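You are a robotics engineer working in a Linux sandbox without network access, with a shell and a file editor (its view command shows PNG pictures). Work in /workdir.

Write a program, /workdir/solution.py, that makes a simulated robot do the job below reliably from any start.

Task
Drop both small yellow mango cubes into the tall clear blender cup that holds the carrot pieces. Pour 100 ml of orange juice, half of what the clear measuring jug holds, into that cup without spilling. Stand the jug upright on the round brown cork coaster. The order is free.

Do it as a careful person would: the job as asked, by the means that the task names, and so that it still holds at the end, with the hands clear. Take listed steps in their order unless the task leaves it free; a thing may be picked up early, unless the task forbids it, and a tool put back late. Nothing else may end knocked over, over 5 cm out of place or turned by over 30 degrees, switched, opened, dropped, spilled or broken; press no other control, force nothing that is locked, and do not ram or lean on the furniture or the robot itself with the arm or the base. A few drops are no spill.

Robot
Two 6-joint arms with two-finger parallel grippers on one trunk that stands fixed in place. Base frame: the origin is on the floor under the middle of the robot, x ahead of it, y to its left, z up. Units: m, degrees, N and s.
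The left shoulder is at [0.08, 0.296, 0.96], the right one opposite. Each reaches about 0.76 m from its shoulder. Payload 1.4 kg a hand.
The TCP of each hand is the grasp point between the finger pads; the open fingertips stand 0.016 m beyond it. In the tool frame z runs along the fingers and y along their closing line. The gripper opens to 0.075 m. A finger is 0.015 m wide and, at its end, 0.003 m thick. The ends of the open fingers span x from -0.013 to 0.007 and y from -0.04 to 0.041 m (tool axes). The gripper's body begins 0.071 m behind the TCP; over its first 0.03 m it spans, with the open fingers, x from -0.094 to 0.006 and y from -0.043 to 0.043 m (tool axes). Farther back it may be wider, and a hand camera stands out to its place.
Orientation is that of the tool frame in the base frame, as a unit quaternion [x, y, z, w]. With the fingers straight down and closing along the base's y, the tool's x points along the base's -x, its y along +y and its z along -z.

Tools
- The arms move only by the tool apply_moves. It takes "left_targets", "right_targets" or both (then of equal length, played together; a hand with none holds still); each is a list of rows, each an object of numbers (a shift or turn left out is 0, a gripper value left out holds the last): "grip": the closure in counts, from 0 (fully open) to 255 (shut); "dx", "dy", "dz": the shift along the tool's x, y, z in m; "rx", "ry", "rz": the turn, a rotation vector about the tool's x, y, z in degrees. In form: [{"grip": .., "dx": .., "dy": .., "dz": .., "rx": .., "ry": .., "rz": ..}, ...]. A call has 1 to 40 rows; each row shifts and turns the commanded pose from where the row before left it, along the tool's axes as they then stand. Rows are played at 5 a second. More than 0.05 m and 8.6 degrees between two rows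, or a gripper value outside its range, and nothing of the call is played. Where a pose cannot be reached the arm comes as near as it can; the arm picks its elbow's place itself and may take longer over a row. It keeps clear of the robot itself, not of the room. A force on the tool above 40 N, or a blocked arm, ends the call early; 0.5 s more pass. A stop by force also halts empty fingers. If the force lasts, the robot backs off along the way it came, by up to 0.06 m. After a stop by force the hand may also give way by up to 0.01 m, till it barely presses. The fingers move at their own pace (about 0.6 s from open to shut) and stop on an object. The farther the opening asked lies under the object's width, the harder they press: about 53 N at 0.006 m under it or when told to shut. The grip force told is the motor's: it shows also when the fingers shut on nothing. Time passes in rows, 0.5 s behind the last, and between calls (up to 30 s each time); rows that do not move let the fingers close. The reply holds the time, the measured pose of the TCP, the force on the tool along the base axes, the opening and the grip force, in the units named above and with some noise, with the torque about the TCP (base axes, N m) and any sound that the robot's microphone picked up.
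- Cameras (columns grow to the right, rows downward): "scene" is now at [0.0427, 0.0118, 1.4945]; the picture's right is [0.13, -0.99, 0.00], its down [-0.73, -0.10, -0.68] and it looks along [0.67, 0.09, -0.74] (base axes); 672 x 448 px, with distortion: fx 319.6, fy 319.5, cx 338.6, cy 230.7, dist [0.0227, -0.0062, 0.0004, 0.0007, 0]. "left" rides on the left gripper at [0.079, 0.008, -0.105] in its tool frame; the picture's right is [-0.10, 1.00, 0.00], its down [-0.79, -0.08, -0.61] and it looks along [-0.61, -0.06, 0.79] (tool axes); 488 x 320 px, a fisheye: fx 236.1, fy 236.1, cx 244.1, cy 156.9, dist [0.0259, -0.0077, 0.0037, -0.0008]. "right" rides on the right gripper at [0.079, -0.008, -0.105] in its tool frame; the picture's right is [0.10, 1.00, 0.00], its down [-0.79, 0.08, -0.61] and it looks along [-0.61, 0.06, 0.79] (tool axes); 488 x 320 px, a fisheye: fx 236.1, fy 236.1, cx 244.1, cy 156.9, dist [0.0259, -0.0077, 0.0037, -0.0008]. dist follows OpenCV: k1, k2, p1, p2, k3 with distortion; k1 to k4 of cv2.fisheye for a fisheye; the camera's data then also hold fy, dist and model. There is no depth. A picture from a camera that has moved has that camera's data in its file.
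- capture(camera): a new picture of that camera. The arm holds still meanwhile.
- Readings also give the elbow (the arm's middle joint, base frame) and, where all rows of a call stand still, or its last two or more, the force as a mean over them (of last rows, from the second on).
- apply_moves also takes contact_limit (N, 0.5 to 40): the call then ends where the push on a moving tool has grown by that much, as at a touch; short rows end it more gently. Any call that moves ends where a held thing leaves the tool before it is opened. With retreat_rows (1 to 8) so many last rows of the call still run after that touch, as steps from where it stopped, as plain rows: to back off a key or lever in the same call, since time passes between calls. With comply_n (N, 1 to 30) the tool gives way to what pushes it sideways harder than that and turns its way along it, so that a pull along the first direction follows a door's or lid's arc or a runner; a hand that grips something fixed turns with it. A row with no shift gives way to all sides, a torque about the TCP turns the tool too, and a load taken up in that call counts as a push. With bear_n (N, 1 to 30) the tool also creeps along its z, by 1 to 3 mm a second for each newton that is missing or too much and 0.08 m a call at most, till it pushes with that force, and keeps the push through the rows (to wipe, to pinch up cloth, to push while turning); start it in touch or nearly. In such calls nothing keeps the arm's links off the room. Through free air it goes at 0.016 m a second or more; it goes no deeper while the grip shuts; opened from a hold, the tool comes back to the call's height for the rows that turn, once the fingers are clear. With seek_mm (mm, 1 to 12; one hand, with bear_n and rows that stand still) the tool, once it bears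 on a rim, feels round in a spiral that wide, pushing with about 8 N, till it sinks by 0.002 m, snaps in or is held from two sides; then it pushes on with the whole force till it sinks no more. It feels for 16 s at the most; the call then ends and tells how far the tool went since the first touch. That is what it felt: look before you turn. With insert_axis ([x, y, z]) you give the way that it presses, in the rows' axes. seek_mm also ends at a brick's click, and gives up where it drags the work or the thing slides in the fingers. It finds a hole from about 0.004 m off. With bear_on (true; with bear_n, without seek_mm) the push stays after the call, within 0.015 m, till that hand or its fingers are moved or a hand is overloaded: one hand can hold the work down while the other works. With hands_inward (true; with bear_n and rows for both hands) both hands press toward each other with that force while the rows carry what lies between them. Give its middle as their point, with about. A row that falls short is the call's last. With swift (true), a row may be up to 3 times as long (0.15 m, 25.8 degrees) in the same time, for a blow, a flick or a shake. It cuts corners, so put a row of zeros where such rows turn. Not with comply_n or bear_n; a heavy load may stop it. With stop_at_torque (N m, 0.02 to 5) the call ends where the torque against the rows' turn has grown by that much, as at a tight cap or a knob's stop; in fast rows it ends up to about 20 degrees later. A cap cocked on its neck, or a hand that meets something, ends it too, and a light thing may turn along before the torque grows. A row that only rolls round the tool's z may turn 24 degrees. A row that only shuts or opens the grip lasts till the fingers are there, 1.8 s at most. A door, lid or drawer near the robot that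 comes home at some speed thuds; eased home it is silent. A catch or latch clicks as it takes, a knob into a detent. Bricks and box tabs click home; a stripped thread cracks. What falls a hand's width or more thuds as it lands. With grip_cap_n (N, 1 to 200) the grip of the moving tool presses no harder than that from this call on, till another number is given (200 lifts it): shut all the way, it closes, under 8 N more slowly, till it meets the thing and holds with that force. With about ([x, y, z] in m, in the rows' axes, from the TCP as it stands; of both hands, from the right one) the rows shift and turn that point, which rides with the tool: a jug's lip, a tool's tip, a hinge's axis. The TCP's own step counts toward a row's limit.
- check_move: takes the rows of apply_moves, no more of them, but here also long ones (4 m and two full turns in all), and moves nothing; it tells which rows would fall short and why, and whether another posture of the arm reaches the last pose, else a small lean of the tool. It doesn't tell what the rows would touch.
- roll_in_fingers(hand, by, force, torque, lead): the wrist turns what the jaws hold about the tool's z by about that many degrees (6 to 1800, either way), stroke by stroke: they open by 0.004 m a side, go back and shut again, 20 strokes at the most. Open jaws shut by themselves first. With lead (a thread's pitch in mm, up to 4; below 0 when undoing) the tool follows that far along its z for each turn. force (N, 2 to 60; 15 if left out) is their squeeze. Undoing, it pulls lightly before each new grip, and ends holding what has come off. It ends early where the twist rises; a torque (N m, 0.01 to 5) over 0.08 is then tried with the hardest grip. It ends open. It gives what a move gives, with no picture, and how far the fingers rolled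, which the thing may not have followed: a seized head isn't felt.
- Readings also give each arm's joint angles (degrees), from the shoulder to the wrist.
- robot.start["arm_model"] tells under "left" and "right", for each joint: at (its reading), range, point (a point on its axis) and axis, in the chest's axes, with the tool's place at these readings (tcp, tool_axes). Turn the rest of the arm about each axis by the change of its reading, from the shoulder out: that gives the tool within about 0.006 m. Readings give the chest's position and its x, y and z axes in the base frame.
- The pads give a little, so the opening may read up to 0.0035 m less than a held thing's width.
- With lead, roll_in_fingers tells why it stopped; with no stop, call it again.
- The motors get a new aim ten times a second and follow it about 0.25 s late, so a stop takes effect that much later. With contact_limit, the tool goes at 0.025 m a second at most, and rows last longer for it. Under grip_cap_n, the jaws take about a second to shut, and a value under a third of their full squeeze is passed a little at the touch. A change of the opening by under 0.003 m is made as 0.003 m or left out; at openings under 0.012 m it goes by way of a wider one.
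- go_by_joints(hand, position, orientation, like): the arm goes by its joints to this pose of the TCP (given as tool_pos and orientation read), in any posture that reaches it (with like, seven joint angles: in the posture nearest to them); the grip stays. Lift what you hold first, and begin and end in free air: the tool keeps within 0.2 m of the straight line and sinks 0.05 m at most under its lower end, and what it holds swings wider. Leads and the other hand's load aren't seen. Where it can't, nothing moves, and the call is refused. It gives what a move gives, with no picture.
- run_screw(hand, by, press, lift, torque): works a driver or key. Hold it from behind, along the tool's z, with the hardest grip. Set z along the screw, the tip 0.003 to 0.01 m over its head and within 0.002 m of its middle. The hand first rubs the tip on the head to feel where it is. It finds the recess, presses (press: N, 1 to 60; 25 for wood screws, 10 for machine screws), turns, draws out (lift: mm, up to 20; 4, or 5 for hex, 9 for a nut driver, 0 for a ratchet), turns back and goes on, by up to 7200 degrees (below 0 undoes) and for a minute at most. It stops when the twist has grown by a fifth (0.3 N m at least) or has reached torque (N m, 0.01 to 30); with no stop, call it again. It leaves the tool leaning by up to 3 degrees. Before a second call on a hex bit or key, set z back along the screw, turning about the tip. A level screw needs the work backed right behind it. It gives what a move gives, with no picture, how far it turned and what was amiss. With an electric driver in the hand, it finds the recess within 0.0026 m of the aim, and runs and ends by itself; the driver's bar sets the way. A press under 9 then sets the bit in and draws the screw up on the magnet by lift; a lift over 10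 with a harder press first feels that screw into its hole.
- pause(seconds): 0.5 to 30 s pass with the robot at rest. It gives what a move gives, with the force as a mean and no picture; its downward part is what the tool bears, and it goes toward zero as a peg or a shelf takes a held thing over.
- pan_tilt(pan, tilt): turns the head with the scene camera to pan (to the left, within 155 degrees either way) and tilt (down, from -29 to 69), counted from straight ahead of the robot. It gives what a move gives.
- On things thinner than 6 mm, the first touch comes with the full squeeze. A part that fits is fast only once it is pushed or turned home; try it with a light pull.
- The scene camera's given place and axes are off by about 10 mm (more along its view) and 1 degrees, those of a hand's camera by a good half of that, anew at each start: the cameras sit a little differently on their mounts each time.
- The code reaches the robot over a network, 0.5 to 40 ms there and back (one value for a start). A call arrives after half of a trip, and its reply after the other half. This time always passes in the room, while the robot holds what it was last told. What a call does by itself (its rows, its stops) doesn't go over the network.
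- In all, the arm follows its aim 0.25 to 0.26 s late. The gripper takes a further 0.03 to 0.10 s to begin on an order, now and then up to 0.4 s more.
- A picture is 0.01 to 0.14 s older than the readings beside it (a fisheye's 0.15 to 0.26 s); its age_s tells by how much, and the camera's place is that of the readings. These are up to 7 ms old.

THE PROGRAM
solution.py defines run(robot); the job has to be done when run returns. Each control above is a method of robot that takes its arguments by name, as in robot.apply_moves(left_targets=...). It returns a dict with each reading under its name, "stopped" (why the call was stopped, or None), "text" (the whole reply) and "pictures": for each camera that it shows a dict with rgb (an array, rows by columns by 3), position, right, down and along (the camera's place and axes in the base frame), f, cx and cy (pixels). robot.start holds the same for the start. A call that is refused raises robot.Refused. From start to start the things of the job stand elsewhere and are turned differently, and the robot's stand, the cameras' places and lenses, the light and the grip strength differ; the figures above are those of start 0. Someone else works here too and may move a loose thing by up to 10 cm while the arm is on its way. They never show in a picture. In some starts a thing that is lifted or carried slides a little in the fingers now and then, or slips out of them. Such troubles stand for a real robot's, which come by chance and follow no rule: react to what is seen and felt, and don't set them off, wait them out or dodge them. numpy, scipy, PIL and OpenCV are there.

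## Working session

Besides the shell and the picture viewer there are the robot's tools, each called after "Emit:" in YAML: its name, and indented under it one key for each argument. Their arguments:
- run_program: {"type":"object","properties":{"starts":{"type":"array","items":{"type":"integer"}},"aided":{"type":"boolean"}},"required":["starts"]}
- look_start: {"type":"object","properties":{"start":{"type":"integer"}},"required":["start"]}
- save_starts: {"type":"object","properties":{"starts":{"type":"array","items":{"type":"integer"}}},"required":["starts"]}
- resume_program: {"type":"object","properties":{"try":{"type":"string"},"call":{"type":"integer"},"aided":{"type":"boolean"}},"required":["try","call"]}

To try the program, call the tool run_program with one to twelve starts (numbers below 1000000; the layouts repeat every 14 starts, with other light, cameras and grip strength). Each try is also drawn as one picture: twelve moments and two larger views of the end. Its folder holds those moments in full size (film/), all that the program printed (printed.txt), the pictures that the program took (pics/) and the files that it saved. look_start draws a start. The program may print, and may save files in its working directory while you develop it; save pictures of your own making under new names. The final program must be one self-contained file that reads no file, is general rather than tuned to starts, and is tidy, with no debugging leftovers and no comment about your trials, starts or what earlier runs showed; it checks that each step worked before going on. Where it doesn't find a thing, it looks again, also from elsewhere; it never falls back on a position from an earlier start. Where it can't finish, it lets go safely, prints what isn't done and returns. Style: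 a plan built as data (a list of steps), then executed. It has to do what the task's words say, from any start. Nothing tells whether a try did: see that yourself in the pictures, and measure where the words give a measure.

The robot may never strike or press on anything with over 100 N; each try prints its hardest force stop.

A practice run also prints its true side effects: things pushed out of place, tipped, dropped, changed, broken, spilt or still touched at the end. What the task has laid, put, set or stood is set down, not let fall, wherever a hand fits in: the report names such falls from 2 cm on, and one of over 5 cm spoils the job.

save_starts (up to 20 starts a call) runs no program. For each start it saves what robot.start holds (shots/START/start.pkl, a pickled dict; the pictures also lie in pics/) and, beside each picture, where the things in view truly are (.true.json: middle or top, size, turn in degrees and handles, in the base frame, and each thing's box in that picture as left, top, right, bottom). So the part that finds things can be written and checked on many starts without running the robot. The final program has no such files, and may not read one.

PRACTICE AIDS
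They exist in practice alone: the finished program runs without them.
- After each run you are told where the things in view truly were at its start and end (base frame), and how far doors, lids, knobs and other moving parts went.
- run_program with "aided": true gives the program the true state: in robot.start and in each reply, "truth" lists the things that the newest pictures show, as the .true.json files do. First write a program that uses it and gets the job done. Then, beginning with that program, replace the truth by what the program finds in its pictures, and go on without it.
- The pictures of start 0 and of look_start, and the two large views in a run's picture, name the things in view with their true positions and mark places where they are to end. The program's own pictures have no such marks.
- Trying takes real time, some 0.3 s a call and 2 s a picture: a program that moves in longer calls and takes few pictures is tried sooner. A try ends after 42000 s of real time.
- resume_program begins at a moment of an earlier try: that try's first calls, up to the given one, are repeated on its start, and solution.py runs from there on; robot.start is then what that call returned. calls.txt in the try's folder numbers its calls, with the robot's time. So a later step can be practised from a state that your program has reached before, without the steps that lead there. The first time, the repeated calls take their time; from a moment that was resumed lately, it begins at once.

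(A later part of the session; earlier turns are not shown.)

Emit:
resume_program:
  try: "087_start234996"
  call: 123

```text
start 234996: the program crashed; ended at 190 s after 5 calls; force stops 0; side effects: jug is still touched; picture: runs/094_start234996/film.png
truly, at the start (base frame, m): mango piece middle [0.612, -0.049, 0.933], turned 147.0 degrees; blender cup middle [0.53, 0.099, 0.995], turned -90.0 degrees; mango piece middle [0.684, -0.195, 0.932], turned 35.0 degrees; measuring jug middle [0.542, 0.299, 0.972], turned 62.0 degrees; coaster middle [0.416, 0.085, 0.903], turned -9.0 degrees; carrot piece middle [0.521, 0.104, 0.938], turned -39.0 degrees; carrot piece middle [0.523, 0.086, 0.985], turned 64.0 degrees; carrot piece middle [0.523, 0.093, 0.961], turned -5.0 degrees; carrot piece middle [0.548, 0.11, 0.964], turned 22.0 degrees; carrot piece middle [0.522, 0.099, 0.915], turned 5.0 degrees; carrot piece middle [0.544, 0.103, 0.914], turned 5.0 degrees; carrot piece middle [0.542, 0.084, 0.941], turned 12.0 degrees; top island utensil unit drawer middle [0.552, 0.43, 0.78], slid to 0.0 (shut 0.0, open 0.475)
truly, at the end (base frame, m): mango piece middle [0.523, 0.123, 0.968], turned 131.0 degrees; blender cup middle [0.53, 0.099, 0.995], turned -90.0 degrees; mango piece middle [0.54, 0.114, 0.986], turned 48.0 degrees; measuring jug middle [0.534, 0.309, 1.046], turned 52.0 degrees; coaster middle [0.416, 0.085, 0.903], turned -9.0 degrees; carrot piece middle [0.548, 0.11, 0.964], turned 22.0 degrees; carrot piece middle [0.523, 0.086, 0.985], turned 64.0 degrees; mango middle [0.729, 0.452, 0.926], turned -21.0 degrees; carrot piece middle [0.523, 0.093, 0.961], turned -4.0 degrees; carrot piece middle [0.521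, 0.104, 0.938], turned -39.0 degrees; carrot piece middle [0.542, 0.084, 0.941], turned 12.0 degrees; carrot piece middle [0.522, 0.099, 0.915], turned 5.0 degrees; top island utensil unit drawer middle [0.552, 0.43, 0.78], slid to 0.0 (shut 0.0, open 0.475); carrot middle [0.819, 0.166, 0.914], turned 164.0 degrees; carrot end middle [0.807, 0.128, 0.91], turned -93.0 degrees; carrot middle [0.823, 0.085, 0.912], turned -160.0 degrees
truly, parts that move: top island utensil unit drawer slides from 0 (shut) to 475 (open) mm: 0 at the start, 0 to 0 on the way, 0 at the end
t 184.3 z 1.0477 open 0.0075 grip 35.8 
t 188.4 z 1.1003 open 0.0075 grip 36.0 
t 190.4 z 1.1004 open 0.0075 grip 35.4 
Traceback (most recent call last):
  File "solution.py", line 13, in run
    raise SystemError('test only')
SystemError: test only
```

```bash
cd /workdir/dev; cat parts/*.py > ../solution.py; md5sum ../solution.py
```

```text
8f7d7a328fe3dce711821d380561e472  ../solution.py
```

```bash
cd /workdir/dev; wc -l parts/*.py; cat parts/10_head.py parts/60_plan.py
```

```text
  171 parts/10_head.py
  225 parts/20_view.py
  267 parts/30_find.py
  256 parts/40_arm.py
  722 parts/50_job.py
   41 parts/60_plan.py
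 1682 total
"""Drop the mango cubes into the blender cup, pour in 100 ml of juice, stand the jug on the coaster.

The head camera's picture of the speckled counter serves as a map. Each hand picture is matched to
it, which tells where that hand truly is. All places below are in the frame of that map.
"""
import heapq
import itertools
import re
from collections import namedtuple
from contextlib import suppress

import cv2
import numpy as np
from numpy.linalg import inv, norm
from scipy import ndimage
from scipy.optimize import brentq, least_squares
from scipy.spatial.transform import Rotation

UP = np.array([0., 0., 1.])
TABLE = .9
BOARD = TABLE + .021
COASTER_R, COASTER_H = .05, .006
CUP_R, CUP_H = .044, .19
JUG_H, JUG_FLOOR = .145, .0037
LIP = np.array([-.068, 0, JUG_H])       # the jug's frame: origin under its middle, x toward the handle
CUBE = .022
POUR_ML = 100


class Trouble(Exception):
    """A step did not work out."""


class Missing(Trouble):
    """A thing shows from no viewpoint."""


class Unclear(Trouble):
    """The jug is felt in the fingers, but the picture doesn't show how it sits there."""


# ---------------------------------------------------------------- geometry

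def rot(v):
    return cv2.Rodrigues(np.asarray(v, float))[0]


def spin(axis, degrees):
    return rot(np.asarray(axis, float) * np.radians(degrees))


def toward(degrees):
    a = np.radians(degrees)
    return np.stack([np.cos(a), np.sin(a), 0 * a], -1)


def bearing(v):
    return np.degrees(np.arctan2(v[1], v[0]))


def wrap(degrees):
    return (degrees + 180) % 360 - 180


def at(p, z):
    return np.array([p[0], p[1], z])


def pose(R, p):
    T = np.eye(4)
    T[:3, :3], T[:3, 3] = R, p
    return T


def aim(heading, pitch):
    """Tool axes with the fingers toward a heading, pitched below level, closing horizontally."""
    return spin(UP, heading) @ spin([0, 1, 0], pitch + 90)


def put(T, X):
    return np.asarray(X) @ T[:3, :3].T + T[:3, 3]


def shifted(T, d):
    return pose(T[:3, :3], T[:3, 3] + d)


def nudged(T, v):
    return pose(rot(v[3:]) @ T[:3, :3], T[:3, 3] + v[:3])


def gap(A, B):
    """The nudge that takes pose B to pose A."""
    return np.r_[A[:3, 3] - B[:3, 3], Rotation.from_matrix(A[:3, :3] @ B[:3, :3].T).as_rotvec()]


def line(A, B, step=.015, turn=5.):
    """Evenly spaced poses after A, up to B."""
    d = gap(B, A)
    n = int(max(norm(d[:3]) / step, np.degrees(norm(d[3:])) / turn)) + 1
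    part = np.arange(1, n + 1)[:, None] / n * d
    out = np.tile(A, (n, 1, 1))
    out[:, :3, :3] = Rotation.from_rotvec(part[:, 3:]).as_matrix() @ A[:3, :3]
    out[:, :3, 3] += part[:, :3]
    return out


def ring(r, z, n=48):
    return r * toward(np.arange(n) * 360 / n) + z * UP


def jug_r(z):
    """The jug's inner radius at a height over its foot."""
    return .0474 + .074 * z


class Kinematics:
    """One arm in closed form. Angles: swing, shoulder, elbow, wrist pitch, wrist yaw, roll."""

    def __init__(self, start, side):
        model, chest = start['arm_model'][side], np.array(start['chest position'])
        point, axis, now = np.array(model['point']) + chest, np.array(model['axis']), np.radians(model['at'])
        centre = point[5] + axis[5] * (axis[5] @ (point[6] - point[5]))
        self.base = at(point[0], point[1, 2])
        self.out = norm(point[1] - self.base)
        self.links = norm([point[3] - point[1], point[4] - point[3], centre - point[4]], axis=1)
        self.crook = np.arccos((point[4, 2] - point[3, 2]) / self.links[1]) - now[1] - now[3]
        self.wrist = np.array(model['tool_axes']) @ (centre - model['tcp'] - chest)
        limits = np.radians(model['range'])
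        limits[0] = np.sort(limits[0] * axis[0, 2])
        limits[5] -= np.pi / 2
        self.low, self.high = limits[[0, 1, 3, 4, 5, 6]].T

    def solve(self, T, offset=np.zeros(6)):
        """Joint angles for tool poses, and the degrees left to the nearest limit if they read less by an offset."""
        R, (upper, fore, link) = T[..., :3, :3], self.links
        W = T[..., :3, 3] + R @ self.wrist - self.base
        swing = np.arctan2(W[..., 1], W[..., 0])
        c, s = np.cos(swing)[..., None], np.sin(swing)[..., None]
        ahead, left = c * R[..., 0, :] + s * R[..., 1, :], c * R[..., 1, :] - s * R[..., 0, :]
        lean = np.arctan2(-R[..., 2, 2], ahead[..., 2]) + np.pi / 2
        r = np.hypot(W[..., 0], W[..., 1]) - self.out - link * np.sin(lean)
        z = W[..., 2] - link * np.cos(lean)
        bend = np.arccos(np.clip((r * r + z * z - upper ** 2 - fore ** 2) / (2 * upper * fore), -1, 1))
        shoulder = np.arctan2(r, z) - np.arctan2(fore * np.sin(bend), upper + fore * np.cos(bend))
        elbow = bend - self.crook
        q = np.stack([swing, shoulder, elbow, lean - shoulder - elbow, np.arcsin(np.clip(left[..., 2], -1, 1)),
                      np.arctan2(left[..., 0], left[..., 1])], -1)
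        room = np.degrees(np.minimum(q - offset - self.low, self.high - q + offset).min(-1))
        return q, np.minimum(room, np.degrees(bend - max(offset[2], 0)) - 12)

    def tool(self, q):
        Z, lean = rot(UP * q[0]), np.array([q[1], q[1] + q[2] + self.crook, q[1] + q[2] + q[3]])
        W = self.base + Z @ [self.out + self.links @ np.sin(lean), 0, self.links @ np.cos(lean)]
        R = Z @ rot([0, lean[2], 0]) @ rot([-q[4], 0, 0]) @ rot(UP * q[5])
        return pose(R, W - R @ self.wrist)

    def forearm(self, q):
        """Points from the elbow to the wrist."""
        a, b = q[..., 1, None], q[..., 1, None] + q[..., 2, None] + self.crook
        run = np.linspace(0, self.links[1], 4)
        r = self.out + self.links[0] * np.sin(a) + run * np.sin(b)
        z = self.links[0] * np.cos(a) + run * np.cos(b)
        return self.base + np.stack([r * np.cos(q[..., 0, None]), r * np.sin(q[..., 0, None]), z], -1)

    def jacobian(self, T):
        q = self.solve(T)[0]
        here = self.tool(q)
        return np.array([gap(self.tool(q + d), here) for d in 1e-4 * np.eye(6)]).T / 1e-4


# ---------------------------------------------------------------- the plan

Step = namedtuple('Step', 'words act done tries')
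PLAN = [
    Step('find where the cameras and hands truly are', Job.calibrate, Job.calibrated, 2),
    Step('drop both mango cubes into the blender cup', Job.drop_cube, Job.cubes_are_in, 10),
    Step(f'pour {POUR_ML} ml of juice into the blender cup', Job.pour, Job.juice_is_poured, 10),
    Step('stand the jug on the coaster', Job.put_jug_away, Job.jug_is_on_coaster, 10),
    Step('draw the hands clear', Job.park, Job.parked, 2),
]


def run(robot):
    job = Job(robot)
    mishaps = Trouble, robot.Refused, ValueError, IndexError, cv2.error

    def works(step):
        """Try a step till it is done, its tries are used up, or two whole searches have found nothing."""
        vain_searches = 0
        for _ in range(step.tries):
            try:
                step.act(job)
            except mishaps as mishap:
                print(f'Trying to {step.words}: {mishap}.')
                vain_searches += isinstance(mishap, Missing)
                with suppress(*mishaps):
                    job.regroup()
            with suppress(*mishaps):
                if step.done(job):
                    return True
            if vain_searches > 1:
                break
        return False

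    for step in PLAN:
        can_begin = job.calibrated() or step is PLAN[0]
        if not (can_begin and works(step)):
            print(f'Not done: {step.words}.')
            with suppress(*mishaps):
                job.let_go()
    print(f'Cubes dropped: {job.dropped}. Juice poured, as seen in the jug: {job.poured:.0f} ml.')
```

```bash
cd /workdir/dev; sed -n 1,420p parts/50_job.py
```

```text
# ---------------------------------------------------------------- ways to hold and tip the jug

def rim_grasp(azimuth, side):
    """The tool's pose in the jug's frame, pinching the wall so far round from the handle (side 1: jug on the right)."""
    return pose(spin(toward(azimuth + 90), 2.2) @ aim(azimuth - 82 * side, 30), .0575 * toward(azimuth) + .133 * UP)


def tipped_jug(cup, way, tilt):
    """The jug's pose, tipped toward a heading; its lip comes over the cup as its wall clears the cup's rim."""
    R = spin(toward(way + 90), tilt) @ spin(UP, way + 180)
    back, high = (np.interp(tilt, [0, 30, 50, 68], v) for v in ([.08, .054, .027, .022], [.02, .036, .023, .009]))
    return pose(R, at(cup, TABLE + CUP_H + high) - back * toward(way) - R @ LIP)


def standing(place, yaw, z=TABLE):
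    return pose(spin(UP, yaw), at(place, z))


def footing(off):
    """The height and the lean of a jug that rests so far off the coaster's middle."""
    if off is None or norm(off) > 1.9 * COASTER_R:
        return TABLE, np.eye(3)
    if norm(off) < COASTER_R:
        return TABLE + COASTER_H, np.eye(3)
    slope = COASTER_H / norm(off)
    return TABLE + slope * COASTER_R, rot(slope * toward(bearing(off) + 90))


def tilt_of(jug):
    return np.degrees(np.arccos(min(jug[2, 2], 1)))


def weight(ml):
    """The weight of the jug with this much juice, in full jugs."""
    return .38 + .62 * ml / 200


def brim_tilt(ml):
    """The tilt at which this much juice just reaches the lip."""
    return 71.4 - (ml - 100) / ML_PER_DEGREE


GRASPS = [(azimuth * way, side) for azimuth in (27, 36, 45, 65, 85, 105, 125) for way in (1, -1) for side in (1, -1)]
TILTS = 0, 15, 30, 42, 54, 66, 78
ML_PER_DEGREE = 11.8
HOVER = .027 * UP


# ---------------------------------------------------------------- the job

class Job:
    def __init__(self, robot):
        self.robot, self.reading = robot, robot.start
        self.arms = [Arm(self, 'left'), Arm(self, 'right')]
        self.map = self.inland = self.clutter = None
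        self.cup = self.cup_view = self.coaster = self.juice = self.handle = None
        self.floor = np.full(GRID.shape[:2], TABLE)
        self.cup_too = None     # where else the cup has seemed to be since the last survey
        self.foot = TABLE       # the height that the jug stands at
        self.lean = np.eye(3)   # how it leans, if its foot is partly on the coaster
        self.dropped = 0        # cubes let go over the cup
        self.slipped = False    # whether a cube has left the fingers by itself
        self.tried = []         # places at which a cube was sought
        self.regrips = 0        # holds on the jug that were given up as too shallow
        self.full = None        # ml seen in the jug before the pour
        self.poured = 0.        # ml
        self.way = None         # the heading that the jug is tipped toward, while it is

    def other(self, arm):
        return self.arms[arm is self.arms[0]]

    def holder(self):
        return next((arm for arm in self.arms if arm.jug is not None), None)

    def held_ml(self):
        return juice_ml(self.juice[2])

    def resting_jug(self):
        return pose(self.lean @ spin(UP, self.handle), at(self.juice, self.foot))

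    def cups(self):
        """The places that the cup may be at."""
        return [place for place in (self.cup, self.cup_too) if place is not None]

    def off_cup(self, points):
        return np.min([norm(points[..., :2] - place, axis=-1) for place in self.cups()], axis=0)

    def clearance(self, middles, radii, with_jug=True, with_counter=True):
        """The least gap from each set of balls to the counter, the trunk, the cup and the standing jug."""
        cup_r = np.interp(middles[..., 2] + radii - TABLE, [0, .06, .15, .17], [.028, .041, .043, CUP_R + .002])
        posts = [((0, 0), .11, 1.6)] + [(place, cup_r, TABLE + CUP_H) for place in self.cups()]
        if with_jug and self.juice is not None and self.holder() is None:
            place, top = self.juice[:2], self.foot + JUG_H
            if self.handle is None:
                posts.append((place, .108, top))
            else:
                posts += [(place + out * toward(self.handle)[:2], r, top)
                          for out, r in ((0, .061), (.085, .025), (-.05, .02))]
        least = np.where(with_counter & (middles[..., 0] > .2), middles[..., 2] - self.floor[cell(middles)], 1)
        for place, r, top in posts:
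            out, over = norm(middles[..., :2] - place, axis=-1) - r, middles[..., 2] - top
            least = np.minimum(least, np.where((out > 0) & (over > 0), np.hypot(out, over), np.maximum(out, over)))
        return (least - radii).min(-1)

    def risk(self, feet):
        """How unsafe the jug is with its foot at these points, for their height and for the counter's edge."""
        return 20 * np.maximum(feet[..., 2] - TABLE - .03, 0) + 200 * np.maximum(.12 - self.inland[cell(feet)], 0) ** 2

    # ------------------------------------------------------------ looking

    def calibrate(self):
        """Draw both arms back, make the map, and find where the cameras and hands truly are."""
        shots = []
        for arm in self.arms:
            y, views = arm.goal[1, 3], [arm.snap()]
            arm.follow([pose(aim(0, 78), [min(arm.goal[0, 3], .27), y, 1.04]),
                        pose(aim(-15 * arm.sign, 62), [.25, .33 * arm.sign, 1.09])])
            views.append(arm.snap())
            arm.follow([arm.home])
            views.append(arm.snap())
            arm.mount = find_mount(views, arm.told_mount, float(arm.sense('opening')))
            shots += [(arm, view) for view in views]
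        self.robot.pan_tilt(pan=0, tilt=48)
        self.map = Map(View(self.robot.capture(camera='scene')['pictures']['scene']))
        shots = [(arm, view) for arm, view in shots if arm.place(view)]
        if len({arm.side for arm, _ in shots}) < 2:
            raise Trouble("a hand camera's pictures don't match the counter")
        self.map.level([view for _, view in shots])
        for arm, view in shots:
            arm.learn(view)
            arm.goal = arm.where()
        self.inland = self.map.inland([view for _, view in shots])

    def calibrated(self):
        return self.inland is not None

    def overview(self):
        view = View(self.robot.capture(camera='scene')['pictures']['scene'])
        view.T = view.told @ inv(self.map.view.told) @ self.map.view.T
        if norm(gap(view.told, self.map.view.told)) > .002:
            self.map.locate(view)
        return view

    def viewpoints(self):
        """Pictures of the counter: from the head, and then, for as long as more are asked for, from elsewhere."""
        yield self.overview()
        for arm in self.arms:
            if arm.jug is None:
                yield arm.look()
                with suppress(Trouble):
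                    arm.travel(pose(aim(-25 * arm.sign, 52), [.34, .26 * arm.sign, 1.14]))
                    view = arm.look()
                    arm.travel(arm.home)
                    yield view
        for pan in 25, -25:
            self.robot.pan_tilt(pan=pan, tilt=50)
            view = self.overview()
            self.robot.pan_tilt(pan=0, tilt=48)
            yield view

    def seek(self, name, finder, first=None):
        """What the finder finds, and in which view."""
        for view in itertools.chain([first] if first else [], self.viewpoints()):
            found = finder(view)
            if found is not None:
                return found, view
        raise Missing(f'{name} is not to be seen')

    def park(self, but=None):
        for arm in self.arms:
            if arm is not but and arm.jug is None and not arm.is_home():
                arm.travel(arm.home)

    def parked(self):
        return all(arm.is_home() for arm in self.arms)

    def survey(self):
        """With the hands drawn back, find the cup, the jug, the coaster, and what else lies about."""
        self.park()
        view = self.overview()
        if not self.cup_is_unmoved([view]):
            self.cup, self.cup_view = self.seek('the blender cup', find_cup, view)
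        self.cup_too = None
        juice, juice_view = self.seek('the jug', lambda v: find_discs(v, self.juice)[0], view)
        coaster = find_discs(view)[1]
        if coaster is not None and norm(coaster - juice[:2]) > .03:
            self.coaster = coaster
        elif self.coaster is not None and norm(self.coaster - juice[:2]) > .1:
            self.coaster = None
        self.foot, self.lean = footing(None if self.coaster is None else juice[:2] - self.coaster)
        eye = juice_view.T[:3, 3]
        juice[:2] += (eye - juice)[:2] * (self.foot - TABLE) / (eye[2] - TABLE)
        if self.juice is None or norm(juice[:2] - self.juice[:2]) > .01:
            self.handle = None
        self.juice = juice
        things = ndimage.binary_opening(view.plan(np.abs(view.warm)) > .25, np.ones((5, 5)))
        things &= norm(GRID[..., :2] - 1.03 * juice[:2], axis=-1) > .085
        if self.coaster is not None:
            things &= norm(GRID[..., :2] - self.coaster, axis=-1) > .063
        self.clutter = CELL * ndimage.distance_transform_edt(~things)
        self.floor = np.where(self.clutter < .055, TABLE + .05, TABLE)
        return view

    def check_coaster(self):
        """Bring the coaster's place up to date, though the jug may hide part of it; True if it has hardly moved."""
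        known = self.coaster

        def coaster_in(view):
            if known is not None:
                place, seen = fit_coaster([view], known, (3, 2.5))
                if seen > .3 and norm(place - known) < .005:
                    return known
            return find_discs(view)[1]

        self.coaster = self.seek('the coaster', coaster_in)[0]
        return known is not None and norm(self.coaster - known) < .005

    def cup_is_unmoved(self, views):
        """Whether any of these pictures shows the cup where it was; its place is refined by those that do."""
        if self.cup is None:
            return False
        good = []
        for view in views:
            place, seen = fit_cup([view], self.cup, (8, 4, 2.5) if view.fisheye else (3, 2.5))
            sight = self.cup - view.T[:2, 3]
            along, across, _ = at(place - self.cup, 0) @ spin(UP, bearing(sight))
            blurred = np.clip(.08 * norm(sight) * view.fisheye, .012, .022)     # a level look tells distance poorly
            if seen > .25 and np.hypot(along / blurred, across / .012) < 1:
                good.append(view)
        if good:
            self.cup = fit_cup([self.cup_view] + good, self.cup)[0]
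        return bool(good)

    def check_cup(self, arm, may_be_hidden=False):
        """Go on only if the head or this hand sees the cup where it was; if it seems elsewhere, keep off both."""
        views = [self.overview(), arm.look()]
        if self.cup_is_unmoved(views):
            return
        for view in views:
            cup = find_cup(view)
            if cup is not None and .02 < norm(cup - self.cup) < .13:
                self.cup_too = cup
                raise Trouble('the blender cup seems to have moved')
        if not may_be_hidden:
            raise Trouble('the blender cup does not show where it was')

    # ------------------------------------------------------------ the mango cubes

    def is_other_fruit(self, place):
        """Whether the map's picture shows something yellow at this place, though both cubes were elsewhere."""
        first = self.map.view
        around = first.pixels(np.r_[ring(.01, 0), ring(.025, 0)] + place)
        elsewhere = max(self.dropped, sum(norm(place - p) > .03 for p in find_cubes(first)))
        return elsewhere >= 2 and sample(mango_coloured(first).astype(np.float32), around).mean() > .05

    def tries_at(self, place):
        return sum(norm(place - p) < .004 for p in self.tried)

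    def loose_cubes(self, view):
        """The cubes that a picture shows outside the cup and the juice, the least tried first."""
        hulls = [cv2.convexHull(view.pixels(X).astype(np.float32))
                 for X in (CUP_POINTS + at(self.cup, TABLE), standing_juice(self.juice, self.foot))]
        cubes = [p for p in find_cubes(view)
                 if all(cv2.pointPolygonTest(hull, view.pixels(p).tolist(), False) < 0 for hull in hulls)
                 and not (view.fisheye and self.is_other_fruit(p))]
        patience = 3 if self.dropped < 2 or self.slipped else 1
        return [p for p in sorted(cubes, key=self.tries_at) if self.tries_at(p) < patience]

    def over_cup(self, arm, high):
        """The steepest tool pose that an arm can hold this high over the cup's mouth, or None."""
        heading = bearing(self.cup - arm.kin.base[:2])
        for pitch, off in itertools.product(range(45, -15, -5), (0, 20, -20)):
            low, top = (pose(aim(heading + off, pitch), at(self.cup, TABLE + CUP_H + z)) for z in (.025, .055))
            if arm.room([low, top]).min() > ROOM and arm.clearance(top) > .02:
                return shifted(low, (high - .025) * UP)
        return None

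    def cube_grasp(self, block, arms, aligned=True):
        """The arm and tool pose that pinch a piece most steeply, most clearly and most squarely on its faces."""
        middle, options = block[:3, 3], []
        tip = at(middle, max(put(block, BLOCK)[:, 2].min() - ROUNDING, TABLE) + .005)
        headings, pitches = np.array(list(itertools.product(range(-100, 101, 5), range(32, 63, 2)))).T
        tools = np.array([pose(R, tip + at(.002 * R[:, 2], 0) - R @ TIP) for R in map(aim, headings, pitches)])
        askew = np.degrees(np.arccos(np.minimum(np.abs(tools[:, :3, 1] @ block[:3, :3]), 1)))
        askew = (askew * [1.5, 1, 1] + [14, 0, 8]).min(1)       # the ends of the ridge hold better than its slopes
        for arm in arms:
            if self.over_cup(arm, .03) is None:
                continue
            room, (middles, radii) = arm.room(tools), arm.balls(tools, hand=SLIM_HAND)
            camera = middles[:, len(SLIM_HAND) - 1]
            over = camera[:, 2] - np.where(self.clutter[cell(camera)] > .022, TABLE, BOARD) - .024
            clear = self.clearance(middles, radii, with_counter=False)
            merit = .6 * pitches + 1000 * np.minimum(over, .015) + np.minimum(room, 12)
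            merit += np.interp(clear, [-.003, .008, .02, .04], [-90, -35, -15, 0])
            merit -= .1 * np.abs(headings - bearing(middle - arm.kin.base)) + aligned * (.5 * askew + .04 * askew ** 2)
            merit[(room < ROOM) | (clear < -.003) | (over < 0)] = -np.inf
            if np.isfinite(merit.max()):
                options.append((merit.max(), arm, tools[merit.argmax()]))
        if not options:
            raise Trouble('a mango cube lies out of reach')
        return max(options, key=lambda option: option[0])[1:]

    def pick_cube(self, cube, eye):
        """Take the cube that was seen from eye at about this place; each new try first looks from higher up."""
        tries = self.tries_at(cube)
        self.tried.append(cube)
        arm, grasp = self.cube_grasp(pose(np.eye(3), cube), self.arms, aligned=False)
        arm.grip(PINCH)
        arm.travel(arm.stand_off(grasp, .045, .085 + .025 * tries))
        planes = sight_cube(arm.look(), cube, .04)
        block = None if planes is None else fit_block(planes, eye, cube)
        if block is None:
            raise Trouble('the mango cube is not where it seemed to be')
        arm, grasp = self.cube_grasp(block, self.arms)
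        self.park(but=arm)
        arm.grip(PINCH)
        arm.travel(arm.stand_off(grasp, .01, .045))
        arm.settle(arm.stand_off(grasp, .003, .022), .004)
        more = sight_cube(arm.look(), block[:3, 3], .01)
        if more is None and not tries:
            raise Trouble('the mango cube does not show before the fingers')
        closer = None if more is None else fit_block(np.r_[planes, more], eye, cube)
        if closer is not None:      # glare on a face can spoil the outline
            grasp = shifted(grasp, closer[:3, 3] - block[:3, 3])
        arm.settle(grasp)
        arm.pinch()
        arm.follow([arm.stand_off(grasp, .005, .03), arm.stand_off(grasp, .015, .05)], .012)
        if not arm.pinches():
            raise Trouble('the fingers did not get the mango cube')
        arm.cube = grasp

    def drop_cube(self):
        view = self.survey()
        if all(arm.cube is None for arm in self.arms):
            cube, view = self.seek('a mango cube', lambda v: next(iter(self.loose_cubes(v)), None), view)
            self.pick_cube(cube, view.T[:3, 3])
        arm = next(arm for arm in self.arms if arm.cube is not None)
        above = self.over_cup(arm, .055)
        if above is None:
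            self.put_cube_back(arm)
            raise Trouble(f"the blender cup is out of the {arm.side} arm's reach")
        self.check_cup(self.other(arm), may_be_hidden=True)
        beside = shifted(above, [-.06, .09 * np.sign(arm.cube[1, 3] - self.cup[1]), 0])     # over bare counter
        if arm.room(beside) > ROOM and arm.clearance(beside) > CLEAR:
            arm.travel(beside)
        arm.travel(above)
        self.check_cup(arm)
        arm.settle(pose(above[:3, :3], at(self.cup, TABLE + CUP_H + .027)), .004)
        if not arm.pinches():
            raise Trouble('the mango cube slipped out on the way')
        arm.grip(PINCH)
        arm.cube = None
        self.dropped += 1
        arm.follow([above], .015)

    def put_cube_back(self, arm):
        arm.travel(arm.stand_off(arm.cube, .01, .045))
        arm.follow([shifted(arm.cube, .004 * UP)], .01)
        arm.grip(PINCH)
        arm.follow([arm.stand_off(arm.cube, .01, .05)], .015)
        arm.cube = None

    def cubes_are_in(self):
        if self.dropped < 2 or any(arm.cube is not None for arm in self.arms):
            return False
        views = itertools.chain([self.survey()], self.viewpoints() if self.slipped else [])
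        return not any(map(self.loose_cubes, views))

    # ------------------------------------------------------------ choosing how to move the jug

    def ease(self, arm, grasp, jugs):
        """How easily an arm can take or leave the jug at these poses: 1 is well, under 0 not at all."""
        tools = np.array(jugs) @ grasp
        high = tools.copy()
        high[..., 2, 3] += .045
        room = np.minimum(arm.room(tools), arm.room(high))
        bent = np.degrees(np.abs(arm.kin.solve(tools)[0][..., 4]))
        clear = self.clearance(*arm.balls(tools), with_jug=False)
        return np.minimum.reduce([(room - ROOM) / 15, (clear - .012) / .03, (70 - bent) / 25, np.ones(room.shape)])

    def free_stands(self, places, z):
        """The jug's poses at these places that keep its handle off the cup."""
        jugs = np.array([standing(p, yaw, z) for p in places for yaw in range(0, 360, 10)])
        balls = JUG_BALLS[:, :3] @ np.swapaxes(jugs[:, :3, :3], 1, 2) + jugs[:, None, :3, 3]
        free = self.off_cup(balls) - JUG_BALLS[:, 3] - CUP_R
        return jugs[(free[:, 2] > .03) & (free[:, 4] > .012) & (self.clutter[cell(balls[:, 2])] > .01)]

    def spare_stands(self):
        free = (self.inland > .075) & (self.clutter > .075) & (self.off_cup(GRID) > .135)
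        free &= (GRID[..., 0] < .65) & (np.abs(GRID[..., 1]) < .42)
        if self.coaster is not None:
            free &= norm(GRID[..., :2] - self.coaster, axis=-1) > .115
        return self.free_stands(GRID[::14, ::14][free[::14, ::14]], TABLE)

    def watch_pose(self, arm, grasp, way, least):
        """Where the other hand best sees the juice from the side during the pour: a merit and the tool pose."""
        helper = self.other(arm)
        jugs = np.array([tipped_jug(self.cup, way, tilt) for tilt in TILTS])
        deep = put(jugs[-2], [-.04, 0, .01])
        side, far, off = np.array(list(itertools.product(range(-90, 91, 10), (.24, .3, .36), (-30, -15, 0, 15, 30)))).T
        eyes = at(deep, TABLE + CUP_H - .005) - far[:, None] * toward(side)
        turns = [aim(heading, 24) for heading in side + off]
        tools = np.array([pose(R, eye - R @ helper.mount[:3, 3]) for R, eye in zip(turns, eyes)])
        beside = np.abs(toward(side + 90)[:, :2] @ (self.cup - deep[:2]))
        merit = np.minimum(beside, .12) / .06 - 1 - 2 * (far - .24) - np.abs(off) / 150
        merit[(helper.room(tools) < ROOM + 4) | (self.clearance(*helper.balls(tools), with_jug=False) < .03)] = -1
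        theirs, their_radii = arm.balls(jugs @ grasp, inv(grasp))
        for i in np.argsort(-merit):
            if merit[i] > least and balls_apart(theirs, their_radii, *helper.balls(tools[i])).min() > .04:
                return merit[i], tools[i]
        return -1, None

    def pour_way(self, arm, grasp, least=0.):
        """The best heading to tip the jug toward: its ease, the heading, and the watching hand's pose."""
        ways = np.arange(-180, 180, 6)
        jugs = np.array([[tipped_jug(self.cup, way, tilt) for tilt in TILTS] for way in ways])
        ease = np.minimum((arm.room(jugs @ grasp).min(1) - ROOM - 4) / 15, 1)
        ease[self.clearance(*arm.balls(jugs @ grasp), with_jug=False).min(1) < .02 * (1 + least)] = -1
        best = least, None, None
        for i in np.flatnonzero(ease > least):
```

```bash
cd /workdir/dev; sed -n 420,722p parts/50_job.py
```

```text
        for i in np.flatnonzero(ease > least):
            merit, watch = self.watch_pose(arm, grasp, ways[i], least)
            if min(merit, ease[i]) > best[0]:
                best = min(merit, ease[i]), ways[i], watch
        return best

    def plan_lifts(self, pour, held=None):
        """The fewest and easiest lifts that get the juice poured (if asked) and the jug onto the coaster.

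        Returns the first of them: the arm, its grasp, whether it pours, and the poses that it may leave the jug in.
        """
        holds = [(arm, rim_grasp(*g), abs(g[0]) < 50) for arm in self.arms for g in GRASPS]
        if held:
            holds.append((held, inv(held.jug), False))
        spare, last = self.spare_stands(), self.free_stands([self.coaster], TABLE + COASTER_H)

        def price(ease):
            return np.where(ease > 0, .8 * (1 - ease) ** 2, np.inf)

        def prices(jugs):
            return np.array([price(self.ease(arm, grasp, jugs)) for arm, grasp, _ in holds])

        near_cup = np.maximum(.19 - norm(spare[:, :2, 3] - self.cup, axis=1), 0)
        via = prices(spare) + 2 * near_cup + self.risk(spare[:, :3, 3])
        leave, stands = np.c_[via, prices(last)], np.r_[spare, last]
        tipping = np.array([price(np.array(self.pour_way(arm, grasp)[0])) if pour and fit else np.inf
                            for arm, grasp, fit in holds])
        after = np.r_[np.full(len(spare), np.inf), np.zeros(len(last))]     # the cost from each stand on, once poured
        before = np.full(len(stands), np.inf)
        for _ in range(3):
            emptied = (leave + after).min(1)
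            filled = np.minimum((leave + before).min(1), tipping + emptied)
            after[:len(spare)] = (1 + via + emptied[:, None]).min(0)
            before[:len(spare)] = (1 + via + filled[:, None]).min(0)
        total = filled if pour else emptied
        if not held:
            total = total + prices([self.resting_jug()])[:, 0]
        i = len(holds) - 1 if held else total.argmin()
        if not np.isfinite(total[i]):
            raise Trouble('the jug cannot be brought to where it is needed')
        pours = pour and tipping[i] + emptied[i] <= filled[i]
        cost = leave[i] + (before if pour and not pours else after)
        cost += .3 * norm(stands[:, :2, 3] - self.juice[:2], axis=1)
        cost += .001 * np.degrees(np.abs(holds[i][0].kin.solve(stands @ holds[i][1])[0][:, 4]))
        return holds[i][0], holds[i][1], pours, stands[cost.argmin()]

    # ------------------------------------------------------------ handling the jug

    def inspect_jug(self):
        """Look at the standing jug from nearby, till its place and the way its handle points are sure."""
        arms = sorted(self.arms, key=lambda a: norm(self.juice[:2] - a.kin.base[:2]))
        views = [self.overview()]
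        for arm, back, round_by in itertools.product(arms, (.11, .03), (25, -25, 0, 50, -50)):
            heading = bearing(self.juice - arm.kin.base) + round_by
            poses = np.array([pose(aim(heading, pitch), at(self.juice, z) - (back + more) * toward(heading))
                              for z in (1.09, 1.12) for more in (0, .04) for pitch in (58, 52, 46, 40)])
            poses = poses[(arm.room(poses) > ROOM) & (self.clearance(*arm.balls(poses)) > CLEAR)]
            if not len(poses):
                continue
            self.park(but=arm)
            arm.shut()
            arm.travel(poses[0])
            views.append(arm.look())
            juice, seen = fit_juice(views, self.juice, self.foot)
            if seen < .4 or fit_juice(views[-1:], juice, self.foot, [2.5])[1] < .25:
                raise Trouble('the jug is no longer where it was')
            handle, lead = find_handle(views, pose(self.lean, at(juice, self.foot)))
            if len(views) > 2 and lead > .18:
                self.juice, self.handle = juice, handle
                return
        raise Trouble("the jug's handle is not to be made out")

    def see_held_jug(self, arm):
        """Bring the jug's pose in the fingers up to date; returns how far its foot has moved in them."""
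        if arm.has_lost_jug():
            raise Trouble('the jug has left the fingers')
        view = arm.look()
        tool = view.T @ inv(arm.mount)
        jug, score = find_rim(view, tool @ arm.jug, tool[:3, 3], HELD)
        if score < .7:
            slid, its_score = find_rim(view, tool @ arm.jug, tool[:3, 3], 2.5 * HELD, .012)
            if its_score > max(score + .35, .8):
                jug, score = slid, its_score
        if score < .35:
            raise Unclear('the jug is not to be made out in the fingers')
        before, arm.jug = arm.jug, inv(tool) @ jug
        return norm(gap(arm.jug, before)[:3])

    def jug_is_unmoved(self, views, if_hidden):
        for view in views:
            juice, seen = fit_juice([view], self.juice, self.foot, (4, 2.5))
            if seen > .3 and norm(juice - self.juice) < .007:
                return True
        return if_hidden and all(find_discs(view)[0] is None for view in views)

    def lift_jug(self, arm, grasp):
        jug = self.resting_jug()
        self.park(but=arm)
        arm.grip(.036)
        arm.travel(shifted(jug @ grasp, .05 * UP))
        arm.settle(shifted(jug @ grasp, .036 * UP), .004)
        found, score = find_rim(arm.look(), jug, put(jug, grasp[:3, 3]), STANDING)
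        rim_is_there = score > .7 and norm(gap(found, jug)[:3]) < .008
        if not self.jug_is_unmoved([self.overview(), self.other(arm).look()], rim_is_there):
            raise Trouble('the jug is no longer where it was')
        arm.settle(shifted(jug @ grasp, .03 * UP), .003)
        arm.settle(shifted(jug @ grasp, .008 * UP), .003)
        arm.look()
        arm.settle(jug @ grasp)
        if not .002 < arm.grip(0, 25) < .012:
            raise Trouble("the fingers did not get the jug's wall")
        arm.jug, arm.load = inv(arm.where()) @ jug, weight(self.held_ml())
        arm.follow([shifted(arm.goal, HOVER)], .01)
        self.see_held_jug(arm)

    def stand_jug(self, arm, stand):
        """Set down the jug that hangs over a stand, as it was last seen to sit in the fingers, and let go."""
        with suppress(Unclear):
            self.see_held_jug(arm)
        for _ in range(3):
            arm.settle(shifted(stand, .014 * UP) @ inv(arm.jug))
            with suppress(Unclear):
                if self.see_held_jug(arm) < .005:
                    break
        arm.settle(shifted(stand, .005 * UP) @ inv(arm.jug))
        down = shifted(stand, -.001 * UP) @ inv(arm.jug)
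        with suppress(Trouble):
            arm.follow([down], .003)
        arm.load, arm.trim = 0., np.zeros(6)
        with suppress(Trouble):
            arm.follow([down], .006, 1.5)
        arm.grip(.036)
        arm.jug = None
        self.foot, self.handle, self.juice = stand[2, 3], bearing(stand[:3, 0]), at(stand[:3, 3], self.juice[2])
        arm.follow([shifted(down, .05 * UP)], .012)

    def take_jug(self, pour):
        """Pick the jug up by a hold that serves for pouring, or for reaching the coaster; restand it as need be."""
        if self.holder():
            self.regroup()
        for _ in range(4):
            self.survey()
            if self.coaster is None:
                self.check_coaster()
            self.inspect_jug()
            arm, grasp, pours, stand = self.plan_lifts(pour)
            self.lift_jug(arm, grasp)
            if pours or not pour:
                return arm
            arm.carry(shifted(stand, HOVER))
            self.stand_jug(arm, stand)
        raise Trouble('no hold on the jug serves')

    def put_jug_away(self):
        """Take the jug to the coaster, or to a place on the counter from which the next lift gets it there."""
        arm = self.holder() or self.take_jug(False)
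        for _ in range(3):
            stand = self.plan_lifts(False, arm)[3]
            arm.carry(shifted(stand, HOVER))
            if stand[2, 3] == TABLE or self.check_coaster():
                return self.stand_jug(arm, stand)
        raise Trouble('the coaster keeps moving')

    def jug_is_on_coaster(self):
        if self.holder():
            return False
        self.survey()
        return self.coaster is not None and norm(self.juice[:2] - self.coaster) < .016

    # ------------------------------------------------------------ pouring

    def tip(self, arm, tilt, turn, rest=0):
        """Tip the jug to a tilt, by turn degrees a row: onward in steered stages, back raised against its sag."""
        start = tilt_of(arm.goal @ arm.jug)
        tilts = np.linspace(start, tilt, int(abs(tilt - start) / 5) + 2)[1:]
        poses = [tipped_jug(self.cup, self.way, t) @ inv(arm.jug) for t in tilts]
        if tilt < start:
            return arm.follow([shifted(T, .012 * UP) for T in poses], .012, turn, rest)
        for T in poses:
            arm.follow([T], .012, turn, rest * (T is poses[-1]))
            arm.steer(.6)

    def read_juice(self, arm, ml):
        """Measure the juice with the other hand's camera; returns how far the jug is off its place, None if unseen."""
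        ml, off, seen = measure_juice(self.other(arm).look(), arm.where() @ arm.jug, ml)
        if seen < .5 or norm(off) > .015:
            return None
        self.juice[2], arm.load = juice_level(ml), weight(ml)
        return off

    def poise(self, arm):
        """Hold the jug tipped over the cup, just short of pouring, and measure what it holds."""
        for _ in range(3):
            tilt = brim_tilt(self.held_ml()) - 8
            self.tip(arm, tilt, 2, 2)
            self.see_held_jug(arm)
            off = self.read_juice(arm, self.held_ml())
            if off is not None:
                arm.bias[6:9] += off
                self.tip(arm, tilt + 3, 1, 6)
                if self.read_juice(arm, self.held_ml()) is not None:
                    return
        raise Trouble('the juice in the tipped jug is not to be made out')

    def check_hold(self, arm):
        """A jug that hangs by the fingertips may swing as it pours, so ask for a new hold, a few times at most."""
        if self.regrips < 3 and (inv(arm.jug)[2, 3] > JUG_H - .005 or arm.sense('opening') < .0054):
            self.regrips += 1
            raise Trouble('the jug has slid down to the fingertips')

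    def bring_jug_to_cup(self):
        arm = self.take_jug(True)
        helper = self.other(arm)
        self.check_cup(helper, may_be_hidden=True)
        _, way, watch = self.pour_way(arm, inv(arm.jug), -.3)
        if way is None:
            raise Trouble('the jug cannot be tipped over the cup from this hold')
        upright = tipped_jug(self.cup, way, 0)
        low = pose(upright[:3, :3], at(upright[:3, 3], TABLE) + HOVER - .01 * toward(way)) @ inv(arm.jug)
        if arm.room(low) > ROOM and arm.clearance(low, arm.jug) > .02:
            arm.travel(low)
            self.see_held_jug(arm)
            self.check_cup(helper, may_be_hidden=True)
        self.check_hold(arm)
        arm.carry(upright)
        helper.shut()
        helper.travel(watch)
        self.way = way
        for tilt in 4, 35:
            self.tip(arm, tilt, 2.5)
            self.see_held_jug(arm)
            self.check_hold(arm)
            self.check_cup(helper)
        return arm

    def gone_ml(self):
        """What has left the jug; the camera's measure is scaled a little by its having held twice the dose."""
        return (self.full - self.held_ml()) * np.clip(2 * POUR_ML / self.full, .93, 1.07)

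    def pour(self):
        """Tip the jug on by ever smaller steps, till the juice in it has gone down by the dose."""
        arm = self.bring_jug_to_cup()
        self.poise(arm)
        self.check_hold(arm)
        self.full = self.full or self.held_ml()
        self.poured = self.gone_ml()
        tilt = brim_tilt(self.full - POUR_ML) - 2.5
        while not self.juice_is_poured():
            if tilt > TILTS[-1]:
                raise Trouble('the juice does not run as it should')
            self.tip(arm, tilt, .5, 8)
            off = self.read_juice(arm, self.held_ml() - .4 * (POUR_ML - self.gone_ml()))
            gone, sure = self.gone_ml(), off is not None and norm(off) < .008
            if gone > POUR_ML - 5 or not sure:
                self.poise(arm)
                self.poured = (gone + self.gone_ml()) / 2 if sure else self.gone_ml()
            tilt += np.clip(.45 * (POUR_ML - self.gone_ml()) / ML_PER_DEGREE, .3, 1.6)
        self.right_jug()
        self.park()

    def right_jug(self):
        if self.holder() and self.way is not None:
            self.tip(self.holder(), 0, 3)
        self.way = None

    def juice_is_poured(self):
        return self.poured > POUR_ML - 8

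    # ------------------------------------------------------------ after trouble

    def regroup(self):
        """Stand a held jug on the nearest free part of the counter, and get both hands clear."""
        for arm in self.arms:
            if arm.cube is not None and not arm.pinches():
                arm.cube, self.slipped = None, True
                self.dropped += int(norm(arm.where()[:2, 3] - self.cup) < CUP_R)
            if arm.has_lost_jug():
                self.juice[:2], self.handle = (arm.where() @ arm.jug)[:2, 3], None
                arm.jug, arm.load = None, 0.
            if arm.jug is None and arm.cube is None and arm.clearance(arm.where()) < CLEAR:
                with suppress(Trouble):
                    arm.grip(max(arm.sense('opening'), .036))
                    arm.follow([arm.stand_off(arm.goal, 0, .05)], .012)
        self.right_jug()
        arm = self.holder()
        if arm:
            with suppress(Trouble):
                self.park()
            stands = self.spare_stands()
            cost = norm((stands - arm.where() @ arm.jug)[:, :2, 3], axis=1) + .5 * self.risk(stands[:, :3, 3])
            stand = stands[(cost - np.minimum(self.ease(arm, inv(arm.jug), stands), .6)).argmin()]
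            arm.carry(shifted(stand, HOVER))
            self.stand_jug(arm, stand)
        self.park()

    def let_go(self):
        self.regroup()
        for arm in self.arms:
            if arm.cube is not None:
                self.put_cube_back(arm)
        self.park()
```

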